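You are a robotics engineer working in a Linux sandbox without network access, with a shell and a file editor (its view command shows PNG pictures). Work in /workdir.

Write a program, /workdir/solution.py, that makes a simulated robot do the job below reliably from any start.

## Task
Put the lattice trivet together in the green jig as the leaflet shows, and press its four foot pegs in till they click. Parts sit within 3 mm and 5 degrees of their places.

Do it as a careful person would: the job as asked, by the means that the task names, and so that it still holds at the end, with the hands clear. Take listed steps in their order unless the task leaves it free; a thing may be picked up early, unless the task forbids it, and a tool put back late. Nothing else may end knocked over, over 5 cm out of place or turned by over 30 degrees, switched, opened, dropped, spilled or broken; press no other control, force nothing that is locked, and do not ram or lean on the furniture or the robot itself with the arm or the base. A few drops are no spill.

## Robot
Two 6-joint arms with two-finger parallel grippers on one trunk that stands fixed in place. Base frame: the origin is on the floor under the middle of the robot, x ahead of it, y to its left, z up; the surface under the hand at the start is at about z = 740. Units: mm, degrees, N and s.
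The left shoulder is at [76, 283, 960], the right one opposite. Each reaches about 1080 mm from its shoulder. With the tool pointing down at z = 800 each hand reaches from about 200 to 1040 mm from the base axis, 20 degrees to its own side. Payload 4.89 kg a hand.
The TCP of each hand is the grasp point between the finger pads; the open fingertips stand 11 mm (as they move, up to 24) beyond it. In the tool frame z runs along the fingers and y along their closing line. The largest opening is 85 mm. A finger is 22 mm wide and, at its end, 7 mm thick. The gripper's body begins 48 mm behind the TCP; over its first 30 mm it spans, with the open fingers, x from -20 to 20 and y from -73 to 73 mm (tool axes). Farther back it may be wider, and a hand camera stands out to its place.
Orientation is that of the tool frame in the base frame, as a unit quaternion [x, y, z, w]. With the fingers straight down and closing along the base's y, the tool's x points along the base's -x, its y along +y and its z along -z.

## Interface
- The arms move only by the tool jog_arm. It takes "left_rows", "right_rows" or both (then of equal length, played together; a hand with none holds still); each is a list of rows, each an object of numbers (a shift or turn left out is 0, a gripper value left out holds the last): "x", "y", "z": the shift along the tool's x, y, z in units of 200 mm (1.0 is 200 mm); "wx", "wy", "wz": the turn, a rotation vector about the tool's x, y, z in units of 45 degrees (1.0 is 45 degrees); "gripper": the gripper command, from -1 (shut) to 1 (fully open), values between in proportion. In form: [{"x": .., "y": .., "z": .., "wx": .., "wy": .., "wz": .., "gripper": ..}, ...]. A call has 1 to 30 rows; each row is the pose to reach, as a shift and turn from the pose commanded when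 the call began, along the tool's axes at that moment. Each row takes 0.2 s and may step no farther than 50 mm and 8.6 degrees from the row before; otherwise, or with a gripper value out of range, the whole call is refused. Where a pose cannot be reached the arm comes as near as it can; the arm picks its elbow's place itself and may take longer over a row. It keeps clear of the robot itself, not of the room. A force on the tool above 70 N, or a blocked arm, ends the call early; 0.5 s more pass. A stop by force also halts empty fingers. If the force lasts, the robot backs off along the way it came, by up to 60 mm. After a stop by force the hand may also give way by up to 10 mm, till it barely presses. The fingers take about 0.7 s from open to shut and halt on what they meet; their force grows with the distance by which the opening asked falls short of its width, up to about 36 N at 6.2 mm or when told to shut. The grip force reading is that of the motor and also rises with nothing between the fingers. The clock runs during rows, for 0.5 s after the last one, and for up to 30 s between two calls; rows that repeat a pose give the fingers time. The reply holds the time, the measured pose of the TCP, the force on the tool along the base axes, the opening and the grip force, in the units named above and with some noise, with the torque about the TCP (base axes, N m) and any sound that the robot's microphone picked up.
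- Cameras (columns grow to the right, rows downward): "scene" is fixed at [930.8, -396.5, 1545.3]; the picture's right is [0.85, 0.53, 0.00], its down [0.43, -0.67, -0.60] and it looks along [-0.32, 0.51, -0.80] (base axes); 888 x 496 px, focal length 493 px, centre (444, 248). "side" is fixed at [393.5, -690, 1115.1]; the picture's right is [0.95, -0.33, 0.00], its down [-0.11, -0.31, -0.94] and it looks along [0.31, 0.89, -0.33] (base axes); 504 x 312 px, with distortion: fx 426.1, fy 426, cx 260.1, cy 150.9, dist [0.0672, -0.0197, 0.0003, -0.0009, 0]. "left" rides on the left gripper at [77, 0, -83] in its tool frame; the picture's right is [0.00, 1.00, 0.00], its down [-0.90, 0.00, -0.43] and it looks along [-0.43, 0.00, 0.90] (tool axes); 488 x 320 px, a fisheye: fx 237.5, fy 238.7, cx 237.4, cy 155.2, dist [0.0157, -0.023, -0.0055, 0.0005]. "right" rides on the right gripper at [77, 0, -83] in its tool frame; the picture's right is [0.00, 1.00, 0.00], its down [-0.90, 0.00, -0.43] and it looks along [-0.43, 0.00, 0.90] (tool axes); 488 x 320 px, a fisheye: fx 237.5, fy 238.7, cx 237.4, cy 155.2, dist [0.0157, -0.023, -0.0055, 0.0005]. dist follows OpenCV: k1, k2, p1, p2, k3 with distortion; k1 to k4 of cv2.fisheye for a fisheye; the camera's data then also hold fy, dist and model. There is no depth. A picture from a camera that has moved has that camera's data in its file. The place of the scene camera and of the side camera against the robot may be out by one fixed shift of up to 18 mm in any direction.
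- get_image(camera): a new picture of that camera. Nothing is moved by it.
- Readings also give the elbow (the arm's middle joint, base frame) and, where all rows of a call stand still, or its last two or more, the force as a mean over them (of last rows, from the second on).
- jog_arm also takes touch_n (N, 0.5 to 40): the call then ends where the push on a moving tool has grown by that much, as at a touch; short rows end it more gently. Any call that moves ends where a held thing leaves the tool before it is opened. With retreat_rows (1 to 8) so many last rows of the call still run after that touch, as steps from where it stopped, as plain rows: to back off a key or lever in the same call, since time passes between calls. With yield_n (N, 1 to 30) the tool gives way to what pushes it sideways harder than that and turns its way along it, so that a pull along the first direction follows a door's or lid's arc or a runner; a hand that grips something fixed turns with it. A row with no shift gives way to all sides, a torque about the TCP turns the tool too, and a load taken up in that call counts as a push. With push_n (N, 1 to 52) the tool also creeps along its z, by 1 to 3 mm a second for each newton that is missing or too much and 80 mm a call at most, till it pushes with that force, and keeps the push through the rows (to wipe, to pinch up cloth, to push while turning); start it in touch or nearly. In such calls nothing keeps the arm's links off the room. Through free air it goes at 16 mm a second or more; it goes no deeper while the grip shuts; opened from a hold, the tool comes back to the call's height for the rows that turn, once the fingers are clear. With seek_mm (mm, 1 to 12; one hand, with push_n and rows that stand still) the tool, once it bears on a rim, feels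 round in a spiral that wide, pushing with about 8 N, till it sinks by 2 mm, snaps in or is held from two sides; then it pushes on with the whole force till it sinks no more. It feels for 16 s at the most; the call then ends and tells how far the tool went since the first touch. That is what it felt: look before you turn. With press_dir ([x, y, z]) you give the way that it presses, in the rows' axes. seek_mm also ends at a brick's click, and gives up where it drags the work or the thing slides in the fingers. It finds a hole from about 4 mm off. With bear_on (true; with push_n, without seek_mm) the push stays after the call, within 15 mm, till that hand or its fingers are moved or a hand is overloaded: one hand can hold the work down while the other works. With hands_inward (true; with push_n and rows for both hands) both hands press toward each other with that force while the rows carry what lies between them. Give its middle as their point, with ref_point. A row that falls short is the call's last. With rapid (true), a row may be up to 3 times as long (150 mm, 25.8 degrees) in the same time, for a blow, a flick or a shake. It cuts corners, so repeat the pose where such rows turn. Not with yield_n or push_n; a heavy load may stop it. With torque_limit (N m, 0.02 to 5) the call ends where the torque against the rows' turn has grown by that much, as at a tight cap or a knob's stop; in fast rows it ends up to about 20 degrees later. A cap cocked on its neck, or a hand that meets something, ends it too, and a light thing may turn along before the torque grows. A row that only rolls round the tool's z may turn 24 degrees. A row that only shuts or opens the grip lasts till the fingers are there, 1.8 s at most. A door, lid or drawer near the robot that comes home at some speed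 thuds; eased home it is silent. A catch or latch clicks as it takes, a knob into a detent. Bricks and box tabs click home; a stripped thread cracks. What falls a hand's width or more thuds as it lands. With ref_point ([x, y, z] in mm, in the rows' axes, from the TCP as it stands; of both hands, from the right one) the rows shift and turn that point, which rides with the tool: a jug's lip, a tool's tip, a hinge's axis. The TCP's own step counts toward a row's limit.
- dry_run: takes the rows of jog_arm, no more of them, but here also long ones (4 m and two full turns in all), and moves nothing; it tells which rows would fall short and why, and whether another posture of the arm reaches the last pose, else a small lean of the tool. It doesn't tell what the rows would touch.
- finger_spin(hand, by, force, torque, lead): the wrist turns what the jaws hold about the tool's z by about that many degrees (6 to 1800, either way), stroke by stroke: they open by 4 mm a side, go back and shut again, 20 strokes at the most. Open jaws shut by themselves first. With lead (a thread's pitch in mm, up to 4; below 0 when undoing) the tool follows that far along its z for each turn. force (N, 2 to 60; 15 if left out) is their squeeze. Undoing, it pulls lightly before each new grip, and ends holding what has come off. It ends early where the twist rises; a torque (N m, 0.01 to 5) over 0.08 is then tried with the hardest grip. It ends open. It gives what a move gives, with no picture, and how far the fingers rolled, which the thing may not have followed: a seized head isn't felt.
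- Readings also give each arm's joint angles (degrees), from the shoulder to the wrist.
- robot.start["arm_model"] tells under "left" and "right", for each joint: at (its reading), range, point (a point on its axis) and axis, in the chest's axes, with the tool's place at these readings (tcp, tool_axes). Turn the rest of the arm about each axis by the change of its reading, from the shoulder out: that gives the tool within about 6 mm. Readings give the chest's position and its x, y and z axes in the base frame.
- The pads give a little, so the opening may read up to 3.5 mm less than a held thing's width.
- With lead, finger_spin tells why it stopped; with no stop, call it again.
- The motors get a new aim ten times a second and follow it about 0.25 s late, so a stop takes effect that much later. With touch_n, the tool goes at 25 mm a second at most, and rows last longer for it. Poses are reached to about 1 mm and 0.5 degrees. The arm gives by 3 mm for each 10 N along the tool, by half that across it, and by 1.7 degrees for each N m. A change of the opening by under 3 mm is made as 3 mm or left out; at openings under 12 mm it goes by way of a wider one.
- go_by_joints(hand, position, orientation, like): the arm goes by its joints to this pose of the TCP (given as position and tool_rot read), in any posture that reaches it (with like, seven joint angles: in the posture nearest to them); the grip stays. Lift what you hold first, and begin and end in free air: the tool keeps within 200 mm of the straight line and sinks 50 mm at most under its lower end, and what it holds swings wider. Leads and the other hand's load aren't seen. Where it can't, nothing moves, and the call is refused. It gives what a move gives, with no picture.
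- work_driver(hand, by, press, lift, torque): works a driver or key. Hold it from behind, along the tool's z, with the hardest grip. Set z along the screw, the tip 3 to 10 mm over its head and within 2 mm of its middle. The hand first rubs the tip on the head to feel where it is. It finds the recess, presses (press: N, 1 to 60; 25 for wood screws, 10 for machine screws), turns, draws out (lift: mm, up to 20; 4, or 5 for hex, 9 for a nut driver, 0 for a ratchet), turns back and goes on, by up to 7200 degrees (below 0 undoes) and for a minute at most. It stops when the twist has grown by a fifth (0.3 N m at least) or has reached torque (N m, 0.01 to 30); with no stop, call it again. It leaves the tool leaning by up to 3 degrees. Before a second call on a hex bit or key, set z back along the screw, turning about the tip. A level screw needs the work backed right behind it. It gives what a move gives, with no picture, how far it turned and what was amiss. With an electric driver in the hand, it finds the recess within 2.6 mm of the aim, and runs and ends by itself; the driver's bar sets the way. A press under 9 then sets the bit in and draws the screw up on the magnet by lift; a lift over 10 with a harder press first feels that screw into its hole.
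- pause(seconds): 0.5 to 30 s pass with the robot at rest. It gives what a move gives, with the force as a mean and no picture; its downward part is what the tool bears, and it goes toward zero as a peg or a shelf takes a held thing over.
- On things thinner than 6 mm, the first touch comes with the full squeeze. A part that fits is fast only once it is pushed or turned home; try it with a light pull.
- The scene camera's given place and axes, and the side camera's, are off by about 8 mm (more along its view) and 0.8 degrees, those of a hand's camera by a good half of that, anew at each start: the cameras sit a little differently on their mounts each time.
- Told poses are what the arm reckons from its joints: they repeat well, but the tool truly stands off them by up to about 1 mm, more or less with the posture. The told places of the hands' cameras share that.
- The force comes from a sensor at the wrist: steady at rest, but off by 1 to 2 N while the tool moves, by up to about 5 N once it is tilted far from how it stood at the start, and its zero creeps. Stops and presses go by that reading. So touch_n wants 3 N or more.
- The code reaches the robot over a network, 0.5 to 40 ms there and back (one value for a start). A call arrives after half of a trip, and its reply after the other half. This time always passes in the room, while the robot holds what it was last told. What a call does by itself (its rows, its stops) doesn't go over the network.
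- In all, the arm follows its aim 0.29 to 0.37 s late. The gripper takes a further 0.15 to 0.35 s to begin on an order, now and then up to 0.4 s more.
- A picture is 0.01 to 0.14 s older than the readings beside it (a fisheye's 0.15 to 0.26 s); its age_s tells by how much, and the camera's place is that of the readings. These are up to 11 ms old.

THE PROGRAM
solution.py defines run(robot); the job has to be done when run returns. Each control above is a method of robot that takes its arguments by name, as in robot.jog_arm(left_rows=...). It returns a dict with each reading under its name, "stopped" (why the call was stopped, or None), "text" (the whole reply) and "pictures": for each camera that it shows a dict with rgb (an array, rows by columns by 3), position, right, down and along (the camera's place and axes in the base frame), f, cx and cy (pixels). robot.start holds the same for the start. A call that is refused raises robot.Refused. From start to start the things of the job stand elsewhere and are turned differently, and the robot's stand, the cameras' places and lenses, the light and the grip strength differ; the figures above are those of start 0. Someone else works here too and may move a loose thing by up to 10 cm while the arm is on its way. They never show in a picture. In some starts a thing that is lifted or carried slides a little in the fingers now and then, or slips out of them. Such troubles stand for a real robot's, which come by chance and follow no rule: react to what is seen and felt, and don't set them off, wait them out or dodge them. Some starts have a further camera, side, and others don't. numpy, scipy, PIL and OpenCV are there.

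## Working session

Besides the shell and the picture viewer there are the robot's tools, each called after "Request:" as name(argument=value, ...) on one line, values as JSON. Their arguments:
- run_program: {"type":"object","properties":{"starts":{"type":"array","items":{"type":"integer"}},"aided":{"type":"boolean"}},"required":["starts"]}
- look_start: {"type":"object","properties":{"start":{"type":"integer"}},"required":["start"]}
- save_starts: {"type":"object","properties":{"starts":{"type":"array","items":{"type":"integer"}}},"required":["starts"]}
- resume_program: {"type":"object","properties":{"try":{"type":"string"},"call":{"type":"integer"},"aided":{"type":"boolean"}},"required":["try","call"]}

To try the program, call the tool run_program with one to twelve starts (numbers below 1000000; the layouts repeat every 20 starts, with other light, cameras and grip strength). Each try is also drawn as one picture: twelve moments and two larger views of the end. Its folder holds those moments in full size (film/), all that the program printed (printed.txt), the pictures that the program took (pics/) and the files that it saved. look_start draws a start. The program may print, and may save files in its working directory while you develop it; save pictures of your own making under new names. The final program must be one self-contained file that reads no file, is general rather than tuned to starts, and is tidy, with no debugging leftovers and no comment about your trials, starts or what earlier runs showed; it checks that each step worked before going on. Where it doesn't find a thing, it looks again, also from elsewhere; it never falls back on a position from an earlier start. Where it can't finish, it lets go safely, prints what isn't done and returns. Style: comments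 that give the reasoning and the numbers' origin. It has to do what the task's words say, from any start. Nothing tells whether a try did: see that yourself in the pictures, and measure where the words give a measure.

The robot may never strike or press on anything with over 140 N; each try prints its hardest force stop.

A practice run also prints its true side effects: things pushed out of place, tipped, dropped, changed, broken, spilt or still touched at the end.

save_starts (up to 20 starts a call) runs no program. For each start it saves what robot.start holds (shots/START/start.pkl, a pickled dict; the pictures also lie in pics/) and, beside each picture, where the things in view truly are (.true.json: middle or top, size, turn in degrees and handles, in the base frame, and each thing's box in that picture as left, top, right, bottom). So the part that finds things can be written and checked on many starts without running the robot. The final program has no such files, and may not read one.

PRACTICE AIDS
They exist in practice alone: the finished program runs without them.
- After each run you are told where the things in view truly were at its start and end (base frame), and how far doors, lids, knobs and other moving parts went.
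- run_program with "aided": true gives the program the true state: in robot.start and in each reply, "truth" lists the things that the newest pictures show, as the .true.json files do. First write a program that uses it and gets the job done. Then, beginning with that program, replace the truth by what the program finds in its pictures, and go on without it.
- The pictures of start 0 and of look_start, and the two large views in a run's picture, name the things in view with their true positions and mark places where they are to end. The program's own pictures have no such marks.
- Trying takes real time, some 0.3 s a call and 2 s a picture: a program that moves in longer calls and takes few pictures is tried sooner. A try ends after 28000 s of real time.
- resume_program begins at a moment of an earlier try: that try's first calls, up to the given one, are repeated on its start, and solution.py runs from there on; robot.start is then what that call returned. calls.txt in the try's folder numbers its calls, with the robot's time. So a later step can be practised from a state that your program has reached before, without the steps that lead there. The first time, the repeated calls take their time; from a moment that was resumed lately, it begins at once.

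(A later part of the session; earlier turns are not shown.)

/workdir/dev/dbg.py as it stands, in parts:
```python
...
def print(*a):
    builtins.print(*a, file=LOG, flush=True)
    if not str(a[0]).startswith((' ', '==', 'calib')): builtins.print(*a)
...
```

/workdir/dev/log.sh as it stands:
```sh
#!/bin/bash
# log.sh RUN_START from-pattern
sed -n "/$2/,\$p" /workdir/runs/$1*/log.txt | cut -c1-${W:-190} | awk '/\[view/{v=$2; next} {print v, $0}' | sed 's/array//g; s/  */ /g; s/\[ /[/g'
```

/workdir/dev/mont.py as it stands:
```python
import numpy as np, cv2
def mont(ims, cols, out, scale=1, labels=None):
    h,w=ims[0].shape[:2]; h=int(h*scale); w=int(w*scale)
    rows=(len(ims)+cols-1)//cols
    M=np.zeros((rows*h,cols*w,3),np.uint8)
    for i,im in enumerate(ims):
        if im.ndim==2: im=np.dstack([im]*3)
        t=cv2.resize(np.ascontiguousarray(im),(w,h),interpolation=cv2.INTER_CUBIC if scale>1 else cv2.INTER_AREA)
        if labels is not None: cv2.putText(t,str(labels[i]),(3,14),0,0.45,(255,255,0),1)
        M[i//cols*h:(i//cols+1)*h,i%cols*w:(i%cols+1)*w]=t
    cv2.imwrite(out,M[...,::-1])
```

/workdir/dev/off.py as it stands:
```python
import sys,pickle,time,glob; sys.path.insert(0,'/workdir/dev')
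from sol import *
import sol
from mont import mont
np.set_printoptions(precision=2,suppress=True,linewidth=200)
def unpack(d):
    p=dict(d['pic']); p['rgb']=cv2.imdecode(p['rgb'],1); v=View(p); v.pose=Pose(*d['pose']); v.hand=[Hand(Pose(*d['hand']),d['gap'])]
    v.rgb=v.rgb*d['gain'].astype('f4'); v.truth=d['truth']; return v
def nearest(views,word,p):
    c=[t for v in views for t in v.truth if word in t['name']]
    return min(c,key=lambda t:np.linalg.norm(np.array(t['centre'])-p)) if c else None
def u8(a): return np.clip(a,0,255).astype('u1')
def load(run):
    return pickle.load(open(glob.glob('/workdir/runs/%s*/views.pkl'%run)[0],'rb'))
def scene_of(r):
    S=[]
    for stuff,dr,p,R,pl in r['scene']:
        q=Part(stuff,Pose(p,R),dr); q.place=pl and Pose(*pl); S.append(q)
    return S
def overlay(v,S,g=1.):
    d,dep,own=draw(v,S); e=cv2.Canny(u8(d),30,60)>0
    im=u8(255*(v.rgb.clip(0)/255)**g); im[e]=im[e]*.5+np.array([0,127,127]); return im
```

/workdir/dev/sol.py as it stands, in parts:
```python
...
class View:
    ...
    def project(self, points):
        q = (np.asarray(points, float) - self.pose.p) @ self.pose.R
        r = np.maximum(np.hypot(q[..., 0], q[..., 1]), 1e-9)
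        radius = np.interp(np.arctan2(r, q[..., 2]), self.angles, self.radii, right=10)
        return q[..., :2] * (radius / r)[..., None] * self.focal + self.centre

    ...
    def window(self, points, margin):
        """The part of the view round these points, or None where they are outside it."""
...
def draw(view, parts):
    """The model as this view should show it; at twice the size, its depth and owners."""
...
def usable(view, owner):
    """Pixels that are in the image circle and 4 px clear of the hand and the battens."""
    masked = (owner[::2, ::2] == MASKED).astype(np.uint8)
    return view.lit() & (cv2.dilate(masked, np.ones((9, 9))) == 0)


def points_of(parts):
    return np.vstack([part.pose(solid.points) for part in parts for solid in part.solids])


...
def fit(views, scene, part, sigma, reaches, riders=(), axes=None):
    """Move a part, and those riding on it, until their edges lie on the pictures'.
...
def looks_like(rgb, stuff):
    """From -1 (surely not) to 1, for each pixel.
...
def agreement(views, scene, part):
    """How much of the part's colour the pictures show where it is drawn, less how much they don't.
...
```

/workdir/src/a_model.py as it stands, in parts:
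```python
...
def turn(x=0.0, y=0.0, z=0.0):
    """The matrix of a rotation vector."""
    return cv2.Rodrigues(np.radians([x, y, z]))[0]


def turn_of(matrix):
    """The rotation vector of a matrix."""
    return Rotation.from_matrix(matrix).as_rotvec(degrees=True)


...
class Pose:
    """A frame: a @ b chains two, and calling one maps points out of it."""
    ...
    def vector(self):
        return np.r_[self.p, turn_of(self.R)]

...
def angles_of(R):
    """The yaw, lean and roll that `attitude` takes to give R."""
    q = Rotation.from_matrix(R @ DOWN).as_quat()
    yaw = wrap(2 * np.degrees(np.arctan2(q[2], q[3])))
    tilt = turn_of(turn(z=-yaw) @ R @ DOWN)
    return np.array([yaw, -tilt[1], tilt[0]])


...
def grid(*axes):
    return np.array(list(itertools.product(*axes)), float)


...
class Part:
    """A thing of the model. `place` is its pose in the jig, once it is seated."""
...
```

```bash
cd /workdir; dev/log.sh 011_start45 '==' | awk '$1+0>=14 && $1+0<=25' | grep -v spots | cut -c1-170; echo; dev/log.sh 011_start49 '==' | awk '$1+0>=35 && $1+0<=41'| grep -v spots | cut -c1-170; echo;  dev/log.sh 011_start48 '==' | awk '$1+0>=19 && $1+0<=28'| grep -v spots | cut -c1-170
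```

```text
17] pick left [-87.9 -0. 0. ] [0. 0. 22.] 36 moved [-0.1 0. -0. 0. 0. -0.3] 0.83 @[-6. 244. -2.] tilt 0 err [0.3 -0.5 1.3] tt 0
17] grip 18.0 [-0.1 -0. 21.6] force 42.9
17] route [([-6., 244., 7.]), ([9., 213., 14.]), ([3., 162., 20.]), ([-23., 91., 20.]), ([-69., -0., 20.])]
17] the drilled walnut slat slipped out of the fingers; trying again
20] identify walnut 0.89 @[7. 190. 3.] tilt 3 err [0.4 -0.6 1. ] tt 3 roll -1 1.5747893338225611
21] pick left [90.6 -3.1 0.7] [0. 0. 22.] 36 moved [-0.1 -0.2 0. 0. -0. 0.1] 0.88 @[7. 190. 3.] tilt 3 err [0.2 -0.5 1. ] tt 3
21] grip 18.0 [0.2 -0. 22.2] force 42.6
22] free [0.1 0.1 -0.1] 0.0 0.75 gap 18.0
22] load [0.1 0.1 -0. ] [-0.1 0. -0.2] 0.75 @[7. 190. 28.] tilt 3 err [-0.2 0.5 1.1] tt 3
22] route [([7., 190., 15.]), ([-12., 113., 20.]), ([-31., 55., 21.]), ([-50., 18., 20.]), ([-69., 0., 20.])]
23] jig [0.7 0.1 0.2 -0. -0. 0. ] 0.97
23] free [-0. 0.1 -1.5] -0.7 0.65 gap 18.0
23] load [-0.5 0.2 -0. ] [-0. 0. 0.4] 0.56 @[-70. -1. 18.] tilt 0 err [0.4 -0.7 2.6] tt 0
24] jig [-0.3 -0.2 0.3 -0. -0.1 -0. ] 0.97
24] free [0.3 -0.1 -1.9] 0.1 0.60 gap 18.0
24] load [0.3 -0.1 -1.9] [-0.1 0.1 0.1] 0.60 @[-69. 0. 12.] tilt 0 err [0.4 0.1 0.3] tt 0
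24] touch 0 -1.0 -1.1 of 1.5 [0.1 0. ] 
24] press -1.3 0.0 [-1.6, 1.2, 9.3] None
24] press -1.1 0.0 [-1.3, 0.1, 8.0] None
24] == drilled walnut slat [69. 0.] time 156.9
25] pick left [87.8 -0. 0. ] [0. 0. 22.] 36 moved [0.1 -0.4 -0. 0. 0. 0.1] 0.83 @[50. 245. -3.] tilt 0 err [0.6 -0.2 1.3] tt 0
25] grip 18.0 [-0.6 -0. 21.7] force 42.9
25] route [([50., 245., 8.]), ([55., 214., 14.]), ([60., 163., 20.]), ([64., 91., 20.]), ([69., -0., 20.])]

35] jig [0.6 -0.2 -0.2 -0.1 0. 0. ] 0.77
35] free [0.2 -0. -0.1] -0.6 1.00 gap 18.0
35] load [0.2 -0. -0. ] [0. -0. -0.1] 1.00 @[-1. 23. 35.] tilt 0 err [0.8 0.3 -0.3] tt 0
35] mates [0.1 -0. ] [0. -0.] [-0.1 0.3] [0.1 -0. ]
36] jig [-0.1 -0.1 -0.2 0. 0. -0.1] 0.78
36] free [0. -0. -0.1] -0.6 1.00 gap 18.0
36] load [0. -0. -0.] [0. -0. -0.] 1.00 @[-0. 23. 29.] tilt 0 err [1. -0.4 0.1] tt 0
36] mates [0.2 -0. ] [-0. -0.] [-0.2 0.4] [0.1 -0.1]
36] touch 0 0.0 0.0 of 1.5 [0.5 -0.2] 
36] press -0.4 0.0 [-3.1, 1.1, 10.0] None
36] press -0.4 0.0 [-2.3, 1.4, 9.3] None
36] == plain maple slat [0. -23.] time 361.6
37] pick right [89.5 -0. 0. ] [0. 0. 22.] 36 moved [0.1 -0.4 0. -0. -0. 0.2] 1.00 @[105. -245. -2.] tilt 0 err [0.7 -0.6 0.8] tt 0
37] grip 18.0 [-0.3 -0. 21.4] force 22.9
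37] route [([105., -244., 18.]), ([79., -219., 28.]), ([52., -174., 28.]), ([26., -108., 35.]), ([-0., -23., 35.])]
38] jig [0.2 0.1 0.3 -0.1 -0. 0.2] 0.80
38] free [0.4 0. -0.4] -2.0 1.00 gap 18.0
38] load [0.4 0. -0.4] [-0. -2. 0.2] 1.00 @[1. -23. 34.] tilt 2 err [0.9 -0. 3. ] tt 0
38] mates [0.2 0.2] [-0. 0.] [-0.2 0.5] [0.2 -0.1]
39] jig [0.1 -0.3 0. -0.1 -0. 0.1] 0.82
39] free [-0. 0. -0.1] -0.0 1.00 gap 18.0
39] load [-0. 0. -0.] [-0. -0. 0.] 1.00 @[1. -23. 29.] tilt 0 err [1.2 0.1 3.1] tt 2
39] mates [0.1 0.1] [-0. 0.] [-0.1 0.4] [0.2 -0.1]
39] touch 0 3.2 1.9 of 1.5 [0.5 -0.1] 
39] wiggle 1.8 [0.6 0.1] 
39] wiggle 1.7 [0.6 0.1] 
40] jig [0.2 0.2 0.1 -0. 0.1 -0. ] 0.82
40] free [-0.1 0. 0.1] -2.2 1.00 gap 18.0
40] load [-0.1 0. 0.1] [0. -2.2 0. ] 1.00 @[1. -24. 30.] tilt 2 err [0.7 -0.4 2.8] tt 0
40] mates [0.2 0.1] [0. 0.] [-0. 0.4] [0.3 -0. ]
40] touch 1 1.4 1.4 of 1.5 [0.1 0. ] 
40] press -0.5 0.0 [-1.8, -2.7, 9.4] None
40] press -0.2 0.0 [-2.5, -2.2, 9.5] None
40] == drilled maple slat [0. 69.] time 433.8
41] pick right [87.9 -0. 0. ] [0. 0. 22.] 36 moved [-0. -0.4 -0. 0. 0. 0.1] 0.99 @[47. -245. -3.] tilt 0 err [0.5 -0.3 0.8] tt 0
41] grip 18.0 [-0.2 -0. 21.5] force 22.8
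41] route [([47., -245., 7.]), ([65., -226., 7.]), ([63., -168., 7.]), ([41., -70., 35.]), ([-0., 69., 35.])]

19] jig [0.1 0.1 -0.1 0. -0. 0. ] 0.95
19] free [-0. 0.1 -0. ] -0.1 0.59 gap 18.0
19] load [-0.1 0.1 0. ] [0. -0. 0.] 0.58 @[-69. -0. 14.] tilt 0 err [-0.1 -1. -2.6] tt 2
19] touch 0 -0.5 -0.6 of 1.5 [0.2 -0.6] 
19] press -0.5 0.0 [-2.4, 1.3, 9.1] None
19] press -0.6 0.0 [-2.2, 0.8, 10.2] None
19] == drilled walnut slat [69. 0.] time 124.2
20] pick left [-92.3 -0. -0. ] [0. 0. 22.] 36 moved [0.5 -0.5 -0. 0. -0. -0.1] 0.66 @[50. 245. -3.] tilt 0 err [0.1 0. 0.4] tt 0
20] grip 18.0 [0.3 -0. 22. ] force 19.7
20] route [([50., 245., 7.]), ([55., 214., 14.]), ([60., 162., 20.]), ([64., 91., 20.]), ([69., 0., 20.])]
20] the drilled walnut slat slipped out of the fingers; trying again
23] identify walnut 0.50 @[66. 125. 5.] tilt 10 err [1.6 -0.3 -1.4] tt 6 roll 8 1.0399439671419437
24] pick left [91.5 -6.7 -8. ] [0. 0. 22.] 36 moved [0.1 -0.4 0. -0. -0. -0.3] 0.48 @[66. 125. 5.] tilt 10 err [1.2 -0.4 -1.4] tt 6
24] grip 18.0 [-0.2 -0. 21.9] force 19.3
25] free [0.4 -0.2 1.9] -0.7 0.66 gap 18.0
25] load [0.4 -0.2 1.9] [-0.1 -0.7 -0. ] 0.66 @[65. 125. 32.] tilt 10 err [0.5 -0.1 -1.3] tt 10
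25] route [([66., 126., 19.]), ([66., 64., 23.]), ([67., 23., 23.]), ([67., 2., 21.]), ([69., 0., 21.])]
26] jig [0.3 -0.4 0. 0.1 -0.1 -0.1] 0.96
26] free [-0. 0.2 0.3] 0.2 0.65 gap 18.0
26] load [-0. 0.2 0. ] [-0. -0. 0.1] 0.65 @[68. 1. 20.] tilt 0 err [0.3 -0.3 -1. ] tt 1
27] jig [-0.1 0.2 0. 0.1 -0.1 -0. ] 0.97
27] free [-0. 0.1 0.3] 0.2 0.65 gap 18.0
27] load [-0. 0.1 0. ] [-0. -0. 0.] 0.65 @[69. -0. 14.] tilt 0 err [-0.2 -0.2 -0.7] tt 1
27] touch 0 -1.2 -1.2 of 1.5 [-0.1 -0.2] 
27] press -0.7 0.0 [-2.2, 1.7, 8.7] None
27] press -1.1 0.0 [-1.8, -0.2, 9.0] None
27] == plain walnut slat [-23. 0.] time 199.6
28] pick left [90.9 -0. -0. ] [0. 0. 22.] 36 moved [-0. 0.3 -0. 0. -0. -0. ] 0.86 @[-63. 245. -3.] tilt 0 err [0.1 -0.5 0.4] tt 0
28] grip 18.0 [-0.4 -0. 22.5] force 19.8
28] route [([-63., 245., 8.]), ([-53., 214., 14.]), ([-43., 163., 20.]), ([-33., 91., 20.]), ([-23., 0., 20.])]
```

```bash
cd /workdir; for s in 40 41 43 44 45 46 47 48 49 50 51 52; do echo "-- $s $(grep -c . runs/011_start$s/calls.txt) calls"; grep -v 'foot peg lies' runs/011_start$s/printed.txt; done; tail -5 runs/011_start44/calls.txt | cut -c1-300; dev/log.sh 011_start40 'calib left' | cut -c1-200
```

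```text
-- 40 79 calls
the drilled walnut slat slipped out of the fingers; trying again
gave up there is no drilled walnut slat left
-- 41 473 calls
the plain maple slat has slid too far in the fingers; trying again
the plain maple slat has slid too far in the fingers; trying again
the foot peg is 8 mm off its seat; trying again
gave up a peg part was not found
-- 43 364 calls
the drilled walnut slat is not where it was; trying again
the plain walnut slat slipped out of the fingers; trying again
-- 44 322 calls
-- 45 411 calls
the drilled walnut slat slipped out of the fingers; trying again
the drilled maple slat slipped out of the fingers; trying again
the foot peg is 17 mm off its seat; trying again
-- 46 415 calls
the foot peg is 8 mm off its seat; trying again
the foot peg is not where it was; trying again
-- 47 336 calls
the plain walnut slat slipped out of the fingers; trying again
-- 48 337 calls
the drilled walnut slat slipped out of the fingers; trying again
-- 49 596 calls
the plain walnut slat has slid too far in the fingers; trying again
the foot peg is 7 mm off its seat; trying again
gave up the foot peg did not go in
-- 50 417 calls
the plain walnut slat does not go in; trying again
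the plain maple slat has slid too far in the fingers; trying again
the plain maple slat has slid too far in the fingers; trying again
-- 51 374 calls
the plain maple slat has slid too far in the fingers; trying again
the plain maple slat has slid too far in the fingers; trying again
the drilled maple slat has slid too far in the fingers; trying again
-- 52 358 calls
the plain walnut slat slipped out of the fingers; trying again
the plain maple slat slipped out of the fingers; trying again
318 620.2 s jog_arm
319 621.4 s jog_arm
320 623.2 s jog_arm
321 623.3 s get_image
322 626.9 s jog_arm
 calib left [-0.3 -0.5 -16. 0.4 0.1 -0.1 653.1 65.3 772.2 0.1] 3 rms 0.14 keys ['stopped', 'text', 'taken', 'truth', 'pictures']
8] identify walnut 0.97 @[-62. 246. -3.] tilt 1 err [0.3 -4.1 -0.2] tt 0 roll 1 -0.021691456462694738
8] identify walnut 0.98 @[106. 245. -3.] tilt 1 err [0. -4.5 0.3] tt 0 roll -1 -0.0074825793183884715
8] identify walnut 0.90 @[50. 245. -3.] tilt 1 err [0.1 -4.6 0.3] tt 0 roll -1 0.5911915861067721
8] identify walnut 0.80 @[-6. 245. -4.] tilt 1 err [0.2 -4.7 -0.4] tt 0 roll 1 0.5908652341150853
8] identify peg 0.85 @[157. 74. 1.] tilt 7 err [1.6 -4.9 -0.5] tt 0 roll -3 False
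8] identify peg 0.86 @[157. 24. 1.] tilt 7 err [1.8 -5.1 -1.1] tt 0 roll -2 False
13] calib right [-4.3 0.4 -0.4 -0.9 0.4 0.2 653.4 69. 772.3 -0.2] 5 rms 0.10 keys ['stopped', 'text', 'taken', 'truth', 'pictures']
16] identify maple 0.86 @[-7. -245. -3.] tilt 1 err [-0.3 -1. -0. ] tt 0 roll -1 -0.00012529659479530874
16] identify maple 0.90 @[49. -245. -3.] tilt 1 err [-0.1 -1.5 0.2] tt 0 roll -1 0.990814041797433
16] identify maple 0.99 @[-62. -245. -4.] tilt 2 err [0.5 -1. -0.3] tt 0 roll 2 1.0386503771937026
16] identify maple 0.82 @[106. -245. -3.] tilt 2 err [0.2 -1.5 -0.1] tt 0 roll 2 -0.0039993978738822105
16] identify peg 0.79 @[156. -25. 2.] tilt 9 err [1.2 -1.1 -0.1] tt 0 roll 3 False
16] identify peg 0.80 @[156. -75. 2.] tilt 7 err [1.1 -1.6 0.2] tt 0 roll 0 False
16] == drilled walnut slat [-69. 0.] time 74.9
17] pick left [-87.7 -0. 0. ] [0. 0. 22.] 36 moved [-5.2 -4.3 -0. 0. 0. -0.1] 0.80 @[-13. 246. -3.] tilt 0 err [-4.3 0.3 0.2] tt 0
18] pick left [-87.5 -0. -0. ] [0. 0. 22.] 36 moved [0.1 -0.2 -0. -0. 0. 0.1] 0.85 @[-13. 246. -3.] tilt 0 err [-4.5 0.3 0.2] tt 0
18] grip 17.9 [0.3 -0. 22. ] force 24.8
18] route [([-13., 247., 7.]), ([3., 215., 14.]), ([-1., 163., 20.]), ([-25., 92., 20.]), ([-69., 0., 20.])]
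19] jig [-4.4 1.6 -0.3 0. 0. 0.2] 0.63
19] free [0. -0.6 -0.2] 0.6 0.25 gap 17.9
19] load [2.1 -3.3 -5. ] [-2.4 -8.1 2.1] 0.32 @[-68. -3. 15.] tilt 9 err [-3.4 -1.4 -5.2] tt 1
20] jig [-0.4 -0.1 -0.2 0.1 -0.1 0. ] 0.94
20] free [-0.5 -1. 2.6] 4.5 0.57 gap 17.9
20] load [-0.5 -1. 2.6] [0.3 4.5 -1.5] 0.57 @[-69. 0. 18.] tilt 4 err [-3.6 -0.2 -2.9] tt 7
20] touch 0 0.0 -0.3 of 1.5 [0.3 -0.2] 
20] press -0.5 0.0 [-1.7, 1.4, 9.0] None
20] press -0.5 0.0 [-2.0, 0.4, 9.4] None
20] == drilled walnut slat [69. 0.] time 138.8
21] pick left [-92.2 -0. 0. ] [0. 0. 22.] 36 moved [5.3 4.5 -0. -0. -0. -0.1] 0.76 @[49. 245. -3.] tilt 0 err [-4.2 0.8 0.2] tt 0
22] pick left [-92.2 -0. 0. ] [0. 0. 22.] 36 moved [-0.1 0.2 -0. -0. -0. -0. ] 0.79 @[49. 245. -3.] tilt 0 err [-4.4 0.8 0.2] tt 0
22] grip 17.9 [0.3 -0. 21.8] force 24.5
22] route [([49., 245., 8.]), ([54., 214., 14.]), ([59., 163., 20.]), ([64., 91., 20.]), ([69., 0., 20.])]
22] the drilled walnut slat slipped out of the fingers; trying again
25] spots [('0.53', ([54., 209., 5.])), ('0.15', ([-119., -15., -13.])), ('0.12', ([203., -13., -2.])), ('0.10', ([202., 361., 10.]))]
25] identify walnut 0.45 @[51. 210. -5.] tilt 32 err [-1.8 1.5 -1.9] tt 0 roll 32 -0.06087832259377624
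25] gave up there is no drilled walnut slat left
```

```bash
cd /workdir; grep -h calib runs/011*/log.txt | cut -c1-90; dev/log.sh 011_start50 '==' | grep -B22 -A8 'does not go in' | grep -vE 'jig|spots' | cut -c1-170; cd dev; cat > t15.py <<'E'
from off import *
R=load('011_start40')
ims=[]
for i in range(0,6):
    r=R[i]; v=unpack(r['view']); S=scene_of(r)
    ims.append(overlay(v,S[:1]) if S else u8(v.rgb))
    if S:
        seen=Part('jig',S[0].pose); s=fit([v],[],seen,(20,20,20,5,5,5),(12,5,2)); print(i,angles_of(v.hand[0].pose.R),s,seen.pose.vector(),S[0].pose.vector())
mont(ims,3,'/workdir/pics/a.png')
E
python3 t15.py
```

```text
calib left [ -0.3  -0.5 -16.    0.4   0.1  -0.1 653.1  65.3 772.2   0.1] 3 rms 0.14 keys [
calib right [ -4.3   0.4  -0.4  -0.9   0.4   0.2 653.4  69.  772.3  -0.2] 5 rms 0.10 keys 
calib left [  0.7  -3.4  -1.9  -0.1   0.1   0.3 653.   19.8 772.3  -0.2] 5 rms 0.12 keys [
calib right [  2.8   1.6   4.9   0.6   0.3   0.6 653.1  19.8 771.9  -0. ] 5 rms 0.15 keys 
calib left [  2.8  -0.3   4.7   0.1   0.   -0.  703.1  20.1 772.    0.2] 5 rms 0.13 keys [
calib right [  5.9  -1.1  -3.7   0.1   0.4  -0.4 703.1  19.6 772.    0.3] 5 rms 0.15 keys 
calib left [ -7.3  -3.9   3.6   0.1  -0.   -0.3 603.   20.1 772.7   0. ] 4 rms 0.08 keys [
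calib right [  0.1   0.6  -2.    0.1  -0.4  -0.2 602.6  19.7 772.   -0.1] 5 rms 0.13 keys 
calib left [  1.9  -0.4  -4.2   0.5   0.1  -0.2 653.2  69.7 773.3   0.1] 5 rms 0.13 keys [
calib right [  2.1   3.5  -2.9   0.    0.4   0.2 652.7  70.1 772.2   0.2] 5 rms 0.12 keys 
calib left [ -3.2  -6.    9.3  -0.3   0.1   0.  652.4  19.3 772.2   0. ] 5 rms 0.10 keys [
calib right [  5.6   3.    1.8  -0.2   0.    0.3 653.1  20.1 773.    0.1] 5 rms 0.14 keys 
calib left [  1.4   3.   -3.7   0.3   0.   -0.4 652.9  20.4 772.6   0.1] 5 rms 0.14 keys [
calib right [  3.3  -1.5  -2.2   0.1   0.1  -0.2 652.9  20.2 772.2   0.1] 5 rms 0.11 keys 
calib left [ -0.1   1.8   3.7   0.5   0.2   0.5 602.8  69.8 772.4   0.1] 5 rms 0.13 keys [
calib right [ -5.    2.2  14.2  -0.    0.3   0.3 603.   69.9 772.4  -0.5] 5 rms 0.17 keys 
calib left [ -0.9  -0.9  -1.2   0.1  -0.3   0.1 653.2 120.1 772.4   0. ] 5 rms 0.13 keys [
calib right [  0.2   4.6  -5.1   0.1  -0.2   0.3 653.4 119.8 772.8   0.2] 5 rms 0.15 keys 
calib right [ -2.4  -0.6   6.2  -0.   -0.1   0.7 703.8 -30.8 773.    0. ] 5 rms 0.28 keys 
calib left [ -1.4   0.7  -3.7   0.3   0.7   0.1 703.3 -30.2 772.5  -0.1] 5 rms 0.15 keys [
calib left [ -2.1   5.2   4.3  -0.3  -0.1  -0.2 752.4 119.9 772.9   0.3] 5 rms 0.15 keys [
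calib right [ -0.7   1.    4.    0.2  -0.1  -0.1 752.9 120.3 772.6   0.1] 5 rms 0.13 keys 
calib left [  0.7   0.4   6.9   0.    0.5  -0.  752.9 120.5 772.3  -0.1] 5 rms 0.12 keys [
calib right [ -1.1   1.3  -0.7   0.1   0.2  -0.2 752.7 121.5 772.1   0.2] 5 rms 0.14 keys 
29] load [-0.8 -0.1 -0.5] [-0.6 5.1 -0.6] 0.52 @[23. 2. 14.] tilt 5 err [-0.5 1.7 1.2] tt 0
29] touch 1 4.4 4.0 of 1.5 [-0.5 -0.1] 
29] wiggle 3.0 [-0.9 1.1] 
29] wiggle 3.1 [-0.8 1. ] 
30] free [0.6 -0.3 1.1] -0.0 0.57 gap 17.8
30] load [0.8 -0.4 0. ] [0. 0. -0.2] 0.57 @[23. -1. 14.] tilt 0 err [-0.5 1.2 1. ] tt 3
30] touch 2 4.4 4.2 of 1.5 [-0.5 0. ] 
30] wiggle 2.9 [-0.8 0.3] 
30] wiggle 2.8 [-0.8 0.5] 
31] free [-0. 0.1 0.6] 0.0 0.60 gap 18.5
31] load [0.1 0.1 0. ] [0. 0. 0.2] 0.57 @[23. -0. 14.] tilt 0 err [-0.3 1.5 0.7] tt 3
31] touch 3 4.4 3.6 of 1.5 [-0.5 0.1] 
31] wiggle 2.6 [-0.9 0.9] 
31] wiggle 2.6 [-0.9 0.9] 
32] free [0. -0. 0.4] 0.1 0.57 gap 18.5
32] load [0.1 -0. 0. ] [0.1 0. 0. ] 0.56 @[23. -0. 14.] tilt 0 err [-0.5 1. 1.1] tt 3
32] touch 4 3.7 3.5 of 1.5 [-0.7 0. ] 
32] wiggle 2.3 [-1. 0.3] 
32] wiggle 2.2 [-0.9 0.3] 
32] the plain walnut slat does not go in; trying again
32] route [([23., -0., 20.]), ([24., 116., 35.]), ([25., 193., 8.]), ([25., 230., 8.]), ([26., 226., 8.])]
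32] put down [90.8 5.5 0.4] [26. 226. -3.]
35] identify walnut 0.84 @[24. 227. -2.] tilt 2 err [0.1 0.1 0.6] tt 0 roll 2 -0.0036271614364273117
36] pick left [91.3 -0. -0. ] [0. 0. 22.] 36 moved [0.3 0. -0. 0. -0. -0.1] 0.71 @[24. 227. -2.] tilt 0 err [0.2 -0.2 1.3] tt 0
36] grip 17.8 [0.1 -0. 22. ] force 20.8
36] route [([24., 227., 9.]), ([24., 200., 20.]), ([24., 153., 20.]), ([23., 87., 20.]), ([23., -0., 20.])]
1 [ 0.11 -0.    0.  ] 0.9666468135795117 [661.62  65.26 758.51  -0.05  -0.5    0.01] [662.3   65.51 758.38   0.     0.    -0.02]
2 [79.86 -0.03  0.32] 0.15980522355024346 [659.24  58.84 761.03   8.63  -2.15  -0.5 ] [662.3   65.51 758.38   0.     0.    -0.02]
3 [-80.18  -0.16   0.01] 0.28311918475852904 [668.6   61.99 759.8    0.42   0.02  -0.13] [662.3   65.51 758.38   0.     0.    -0.02]
4 [-0.23 22.15 -0.07] 0.983710407239819 [666.02  65.52 762.61   0.05  -0.34  -0.01] [662.3   65.51 758.38   0.     0.    -0.02]
5 [  0.23 -15.06  -0.08] 0.9884169884169884 [657.71  65.59 756.71   0.12  -0.41   0.07] [662.3   65.51 758.38   0.     0.    -0.02]
```

View /workdir/pics/a.png

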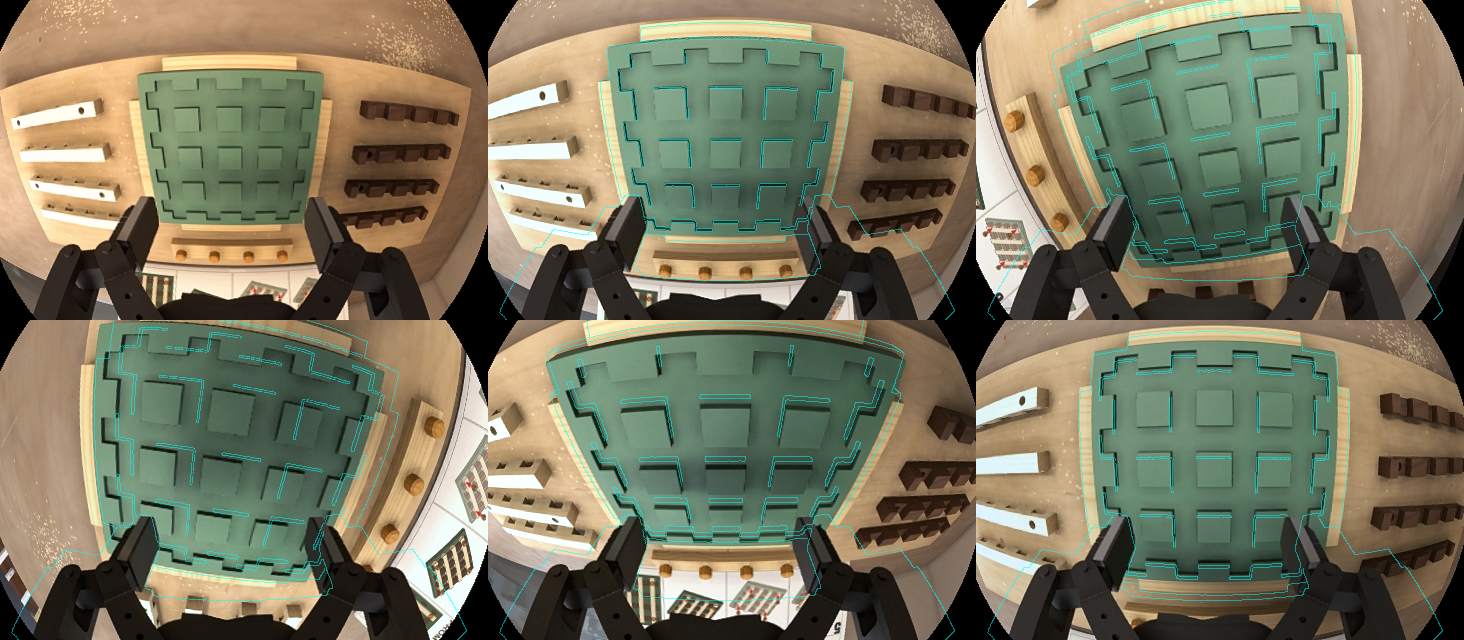

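```bash
cd /workdir; dev/log.sh 011_start50 '==' | awk '$1+0>=23 && $1+0<=38' | grep -vE 'spots|wiggle' | cut -c1-150; grep -h 'touch' runs/011*/log.txt | grep 'of 1.5' | awk '{print $2, $3, $4}' | sort | awk '{printf "%s/%s/%s  ", $1,$2,$3}'; cd dev; cat > t15.py <<'E'
from off import *
R=load('011_start50')
ims=[]
for i in (27,28,29,31):
    r=R[i]; v=unpack(r['view']); S=scene_of(r)
    ims.append(u8(255*(v.rgb/255)**.6))
mont(ims,2,'/workdir/pics/a.png',scale=2)
E
python3 t15.py
```

```text
23] pick left [-89.5 -0. 0. ] [0. 0. 22.] 36 moved [0.3 -0.3 -0. 0. 0. -0.1] 0.74 @[-64. 245. -2.] tilt 0 err [0.1 -0.3 0.5] tt 0
23] grip 17.8 [-0.1 -0. 22.3] force 20.6
23] route [([-64., 245., 10.]), ([-54., 243., 10.]), ([-43., 202., 16.]), ([-33., 121., 21.]), ([-23., -0., 21.])]
24] jig [0.3 -0.2 0.1 -0.2 0.1 -0.1] 0.83
24] free [0.4 -0.3 -0.4] -0.3 0.57 gap 17.8
24] load [0.1 -0.2 -0. ] [0. 0. -0.3] 0.53 @[-23. -0. 20.] tilt 1 err [0. -0.1 -0.5] tt 1
25] jig [0.2 0.1 -0. -0.1 0. 0.1] 0.85
25] free [0.1 -0.3 -0.3] -0.4 0.48 gap 17.8
25] load [-0.1 -0.3 -0. ] [0. -0. -0.2] 0.49 @[-23. -0. 14.] tilt 0 err [-0. -0.4 0.4] tt 0
25] touch 0 3.0 2.6 of 1.5 [-0.3 -0.2] 
25] press -0.4 0.0 [-1.2, 1.1, 8.5] None
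25] press -0.2 0.0 [-1.9, 1.1, 8.5] None
25] == plain walnut slat [23. 0.] time 202.7
26] pick left [-90.8 -0. 0. ] [0. 0. 22.] 36 moved [0.3 0.5 0. 0. 0. 0. ] 0.65 @[104. 245. -2.] tilt 0 err [0.8 -0.2 0.5] tt 0
26] grip 17.8 [-0.3 -0. 22.3] force 20.6
26] route [([104., 245., 9.]), ([54., 213., 12.]), ([24., 162., 20.]), ([13., 91., 20.]), ([23., -0., 20.])]
27] jig [-0.1 0.5 -0.2 -0.2 -0. -0.1] 0.72
27] free [0. -0.3 -0. ] 0.3 0.53 gap 17.8
27] load [0. -0.2 -0. ] [0. 0. -0.2] 0.52 @[23. -0. 20.] tilt 0 err [-0.3 -0.1 0. ] tt 0
28] jig [0.1 -0.1 -0.2 -0.2 -0. 0. ] 0.68
28] free [-1.6 -0. 1.7] 0.5 0.50 gap 17.8
28] load [-1.6 -0. 1.7] [0. 0.5 -0.1] 0.50 @[23. 1. 15.] tilt 0 err [-0.4 1.6 1.4] tt 0
28] touch 0 5.1 3.8 of 1.5 [0. 0.4] 
29] jig [0.1 -1.3 -0.1 -0.1 0. 0. ] 0.71
29] free [-0.2 0.1 0.5] 2.1 0.45 gap 17.8
29] load [-0.8 -0.1 -0.5] [-0.6 5.1 -0.6] 0.52 @[23. 2. 14.] tilt 5 err [-0.5 1.7 1.2] tt 0
29] touch 1 4.4 4.0 of 1.5 [-0.5 -0.1] 
30] jig [0.1 -0.2 0. -0.2 -0. -0.1] 0.75
30] free [0.6 -0.3 1.1] -0.0 0.57 gap 17.8
30] load [0.8 -0.4 0. ] [0. 0. -0.2] 0.57 @[23. -1. 14.] tilt 0 err [-0.5 1.2 1. ] tt 3
30] touch 2 4.4 4.2 of 1.5 [-0.5 0. ] 
31] jig [0.2 -0. 0. -0.3 0. 0.1] 0.71
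31] free [-0. 0.1 0.6] 0.0 0.60 gap 18.5
31] load [0.1 0.1 0. ] [0. 0. 0.2] 0.57 @[23. -0. 14.] tilt 0 err [-0.3 1.5 0.7] tt 3
31] touch 3 4.4 3.6 of 1.5 [-0.5 0.1] 
32] jig [-0.1 0.2 -0.2 -0.1 -0. -0. ] 0.73
32] free [0. -0. 0.4] 0.1 0.57 gap 18.5
32] load [0.1 -0. 0. ] [0.1 0. 0. ] 0.56 @[23. -0. 14.] tilt 0 err [-0.5 1. 1.1] tt 3
32] touch 4 3.7 3.5 of 1.5 [-0.7 0. ] 
32] the plain walnut slat does not go in; trying again
32] route [([23., -0., 20.]), ([24., 116., 35.]), ([25., 193., 8.]), ([25., 230., 8.]), ([26., 226., 8.])]
32] put down [90.8 5.5 0.4] [26. 226. -3.]
35] identify walnut 0.84 @[24. 227. -2.] tilt 2 err [0.1 0.1 0.6] tt 0 roll 2 -0.0036271614364273117
36] pick left [91.3 -0. -0. ] [0. 0. 22.] 36 moved [0.3 0. -0. 0. -0. -0.1] 0.71 @[24. 227. -2.] tilt 0 err [0.2 -0.2 1.3] tt 0
36] grip 17.8 [0.1 -0. 22. ] force 20.8
36] route [([24., 227., 9.]), ([24., 200., 20.]), ([24., 153., 20.]), ([23., 87., 20.]), ([23., -0., 20.])]
37] jig [-0. 0.4 0.1 0.1 0. 0. ] 0.89
37] free [0.6 0. -0.8] -0.0 0.64 gap 17.8
37] load [0.4 -0.1 -0. ] [0. 0. 0.] 0.54 @[23. -0. 19.] tilt 0 err [1. 0.1 0.9] tt 0
38] jig [-0.1 -0.3 0. 0. 0.1 -0. ] 0.86
38] free [0.2 0.1 -0.9] -0.1 0.63 gap 17.8
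38] load [-0. -0. -0.] [0. 0. -0.] 0.51 @[23. -0. 14.] tilt 0 err [0.8 -0. 0.9] tt 0
38] touch 0 0.6 0.6 of 1.5 [-0.1 -0.1] 
38] press -0.3 0.0 [-2.0, 2.0, 9.0] None
38] press -0.3 0.0 [-3.2, 1.0, 9.6] None
38] == plain maple slat [0. 23.] time 414.4
0/-0.0/-0.0  0/-0.1/-0.1  0/-0.1/-0.1  0/-0.1/-0.1  0/-0.1/-0.1  0/-0.2/-0.2  0/-0.2/-0.2  0/-0.2/-0.3  0/-0.2/-0.3  0/-0.2/-0.3  0/-0.2/-1.1  0/-0.3/-0.3  0/-0.3/-0.3  0/-0.3/-0.3  0/-0.3/-0.3  0/-0.3/-0.4  0/-0.3/-0.4  0/-0.3/-0.4  0/-0.3/-0.4  0/-0.3/-0.4  0/-0.3/-0.4  0/-0.3/-0.4  0/-0.4/-0.4  0/-0.4/-0.4  0/-0.4/-0.4  0/-0.4/-0.4  0/-0.4/-0.4  0/-0.4/-0.4  0/-0.4/-0.5  0/-0.4/-0.5  0/-0.5/-0.5  0/-0.5/-0.5  0/-0.5/-0.5  0/-0.5/-0.6  0/-0.5/-0.6  0/-0.5/-0.6  0/-0.6/-0.6  0/-0.6/-0.6  0/-0.6/-0.6  0/-0.6/-0.6  0/-0.6/-0.6  0/-0.6/-0.7  0/-0.6/-0.9  0/-0.7/-0.7  0/-0.7/-1.2  0/-0.8/-0.8  0/-0.8/-0.8  0/-0.8/-0.9  0/-0.8/-0.9  0/-0.9/-0.9  0/-0.9/-0.9  0/-0.9/-0.9  0/-1.0/-1.1  0/-1.2/-1.2  0/-1.5/-1.5  0/-2.0/-2.3  0/-2.0/-2.6  0/-2.3/-3.2  0/0.0/-0.3  0/0.0/0.0  0/0.1/0.1  0/0.3/0.2  0/0.3/0.3  0/0.6/0.1  0/0.6/0.6  0/0.6/0.6  0/1.1/1.1  0/1.3/-0.4  0/1.4/-0.8  0/1.8/-0.7  0/2.0/-0.7  0/2.0/-1.2  0/2.2/-0.4  0/2.4/-0.5  0/2.9/0.4  0/2.9/2.8  0/3.0/2.6  0/3.2/1.9  0/3.3/3.1  0/4.1/2.3  0/5.1/3.8  0/7.6/1.5  0/7.9/1.6  0/8.4/4.8  0/8.6/5.5  0/8.8/8.7  0/9.1/7.0  0/9.5/9.0  1/1.4/1.4  1/4.4/4.0  2/4.4/4.2  3/4.4/3.6  4/3.7/3.5  
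```

View /workdir/pics/a.png

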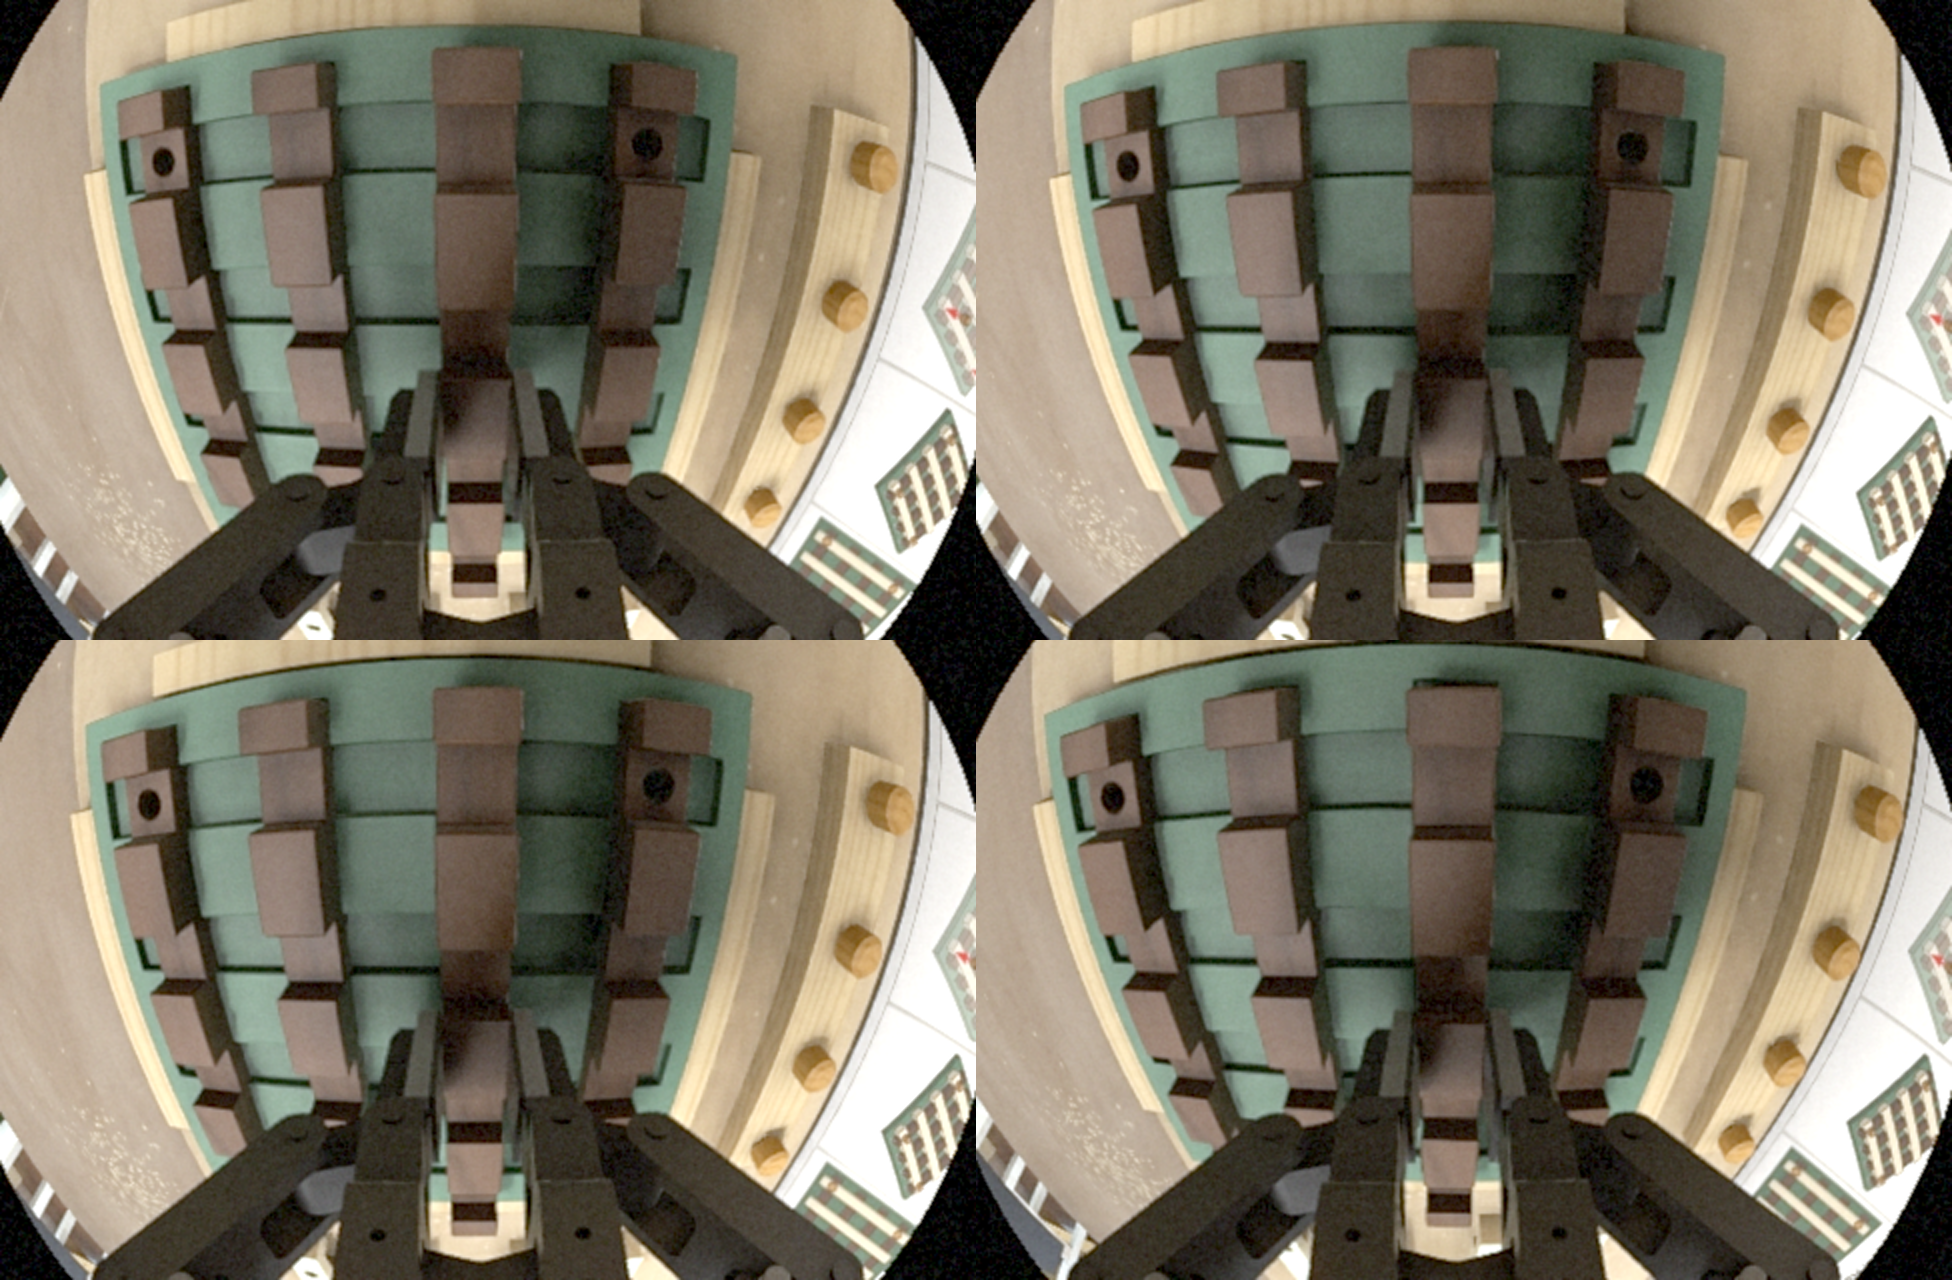

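```bash
cd /workdir/dev; cat > t16.py <<'E'
from off import *
def gain(views, scene, part):
    others=[o for o in scene if o is not part]; total=0
    for view in views:
        view=view.window(points_of([part]),14)
        if view is None: continue
        res=[]
        for parts in ([part]+others, others):
            drawn,depth,owner=draw(view,parts)
            if parts[0] is part: ok=usable(view,owner); d2=np.median(depth[owner==0])**2 if (owner==0).any() else 0
            r=np.log(cv2.GaussianBlur(view.rgb,None,.7)+8)-np.log(cv2.GaussianBlur(drawn,None,1.1)+8)
            l=r.mean(2); c=r-l[...,None]
            w=ok.astype('f4'); m=cv2.GaussianBlur(l*w,None,8)/(cv2.GaussianBlur(w,None,8)+1e-3)
            e=((l-m)/.3)**2+(c**2).sum(2)/.2**2
            res.append((e/(1+e)*ok).sum())
        total+=(res[1]-res[0])*d2/view.focal.prod()
    return total/len(views)
ims=[]
for run,i in (('011_start41',55),('011_start49',48),('011_start45',51),('011_start46',42),('011_start47',46),('011_start44',42),('011_start44',46)):
    R=load(run); r=R[i]; v=unpack(r['view']); S=scene_of(r); n=len(S)-12; p=S[n+r['load']]; T=v.hand[0].pose
    g=T@Pose(*r['held']); axes=T.R
    p.pose=g; s=fit([v],S,p,(2,1,.3,.3,0,.5),(4,2),axes=axes); print(run,i,'con',(p.pose.p-g.p)@axes,'%.2f'%s,np.round(agreement([v],S,p)),'%.0f'%gain([v],S,p))
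    res=[]
    for q in grid((0,-6,6),[0],(0,5),[0],(0,-8,8,-20,20),[0]):
        p.pose=Pose(g.p+axes@q[:3],turn(*axes@q[3:])@g.R); s=fit([v],S,p,(4,1,3,0,6,1),(8,4,2),axes=axes)
        res.append((s,(p.pose.p-g.p)@axes,turn_of(p.pose.R@g.R.T)@axes[:,1],agreement([v],S,p),gain([v],S,p)))
    for key in (lambda r:r[0],lambda r:r[3][0],lambda r:r[4]):
        b=max(res,key=key); print('     ',b[1],'%.0f %.2f'%(b[2],b[0]),np.round(b[3]),'%.0f'%b[4])
    uv=v.project(T((0,0,19))).astype(int); c=lambda im: im[uv[1]-50:uv[1]+60,uv[0]-60:uv[0]+60]
    ims+=[c(u8(v.rgb)),c(u8(127+127*looks_like(v.rgb,'peg')))]
mont(ims,6,'/workdir/pics/a.png',scale=2.5)
E
python3 t16.py
```

```text
011_start41 55 con [-0.56  0.   -0.01] 0.47 [-145.  206.] 82
      [-4.91 -0.07  6.62] 15 0.55 [-164.  232.] 93
      [ 2.46 -0.9   3.86] -20 0.00 [-94. 152.] 73
      [-4.1  -0.11  6.06] 0 0.53 [-141.  208.] 96
011_start49 48 con [-0.29  0.07 -0.  ] 0.48 [-93. 195.] 67
      [ 5.83 -0.64  0.88] -2 0.68 [-83. 175.] 56
      [5.42 0.08 4.93] -20 0.30 [-40. 136.] 43
      [-3.48  0.07  5.85] 0 0.46 [-87. 200.] 77
011_start45 51 con [-0.43 -0.02  0.  ] 0.30 [-163.  197.] 35
      [-2.57 -0.81  4.73] 20 0.62 [-186.  221.] 31
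      [5.56 0.02 4.91] -20 0.33 [-107.  140.] 32
      [-4.54 -0.27  7.31] -1 0.51 [-159.  196.] 51
011_start46 42 con [-0.66 -0.03 -0.01] 0.43 [-109.  202.] 80
      [4.63 0.4  5.12] -4 0.66 [-87. 174.] 54
      [5.46 0.09 4.98] -20 0.28 [-56. 141.] 50
      [-3.86 -0.26  5.59] -1 0.43 [-99. 201.] 93
011_start47 46 con [-0.45 -0.23 -0.  ] 0.48 [-124.  203.] 80
      [-4.39 -0.16  0.77] 9 0.68 [-142.  222.] 71
      [ 4.01 -1.09 -0.33] -20 0.23 [-81. 152.] 68
      [-2.61 -0.38  4.11] -2 0.54 [-119.  202.] 87
011_start44 42 con [-0.26 -0.13 -0.  ] 0.43 [-123.  200.] 71
      [-4.7  -0.11 -0.14] 10 0.51 [-148.  218.] 47
      [5.74 0.21 4.69] -19 0.00 [-71. 144.] 51
      [-0.32 -0.35  5.49] -11 0.21 [-96. 174.] 81
011_start44 46 con [0.46 0.24 0.03] 0.72 [-146.  199.] 101
      [-3.54  0.08  4.84] -1 1.00 [-143.  203.] 117
      [ 6.8  -0.12  6.01] -22 0.35 [-102.  155.] 39
      [-4.62  0.01  6.17] 5 0.96 [-154.  216.] 122
```

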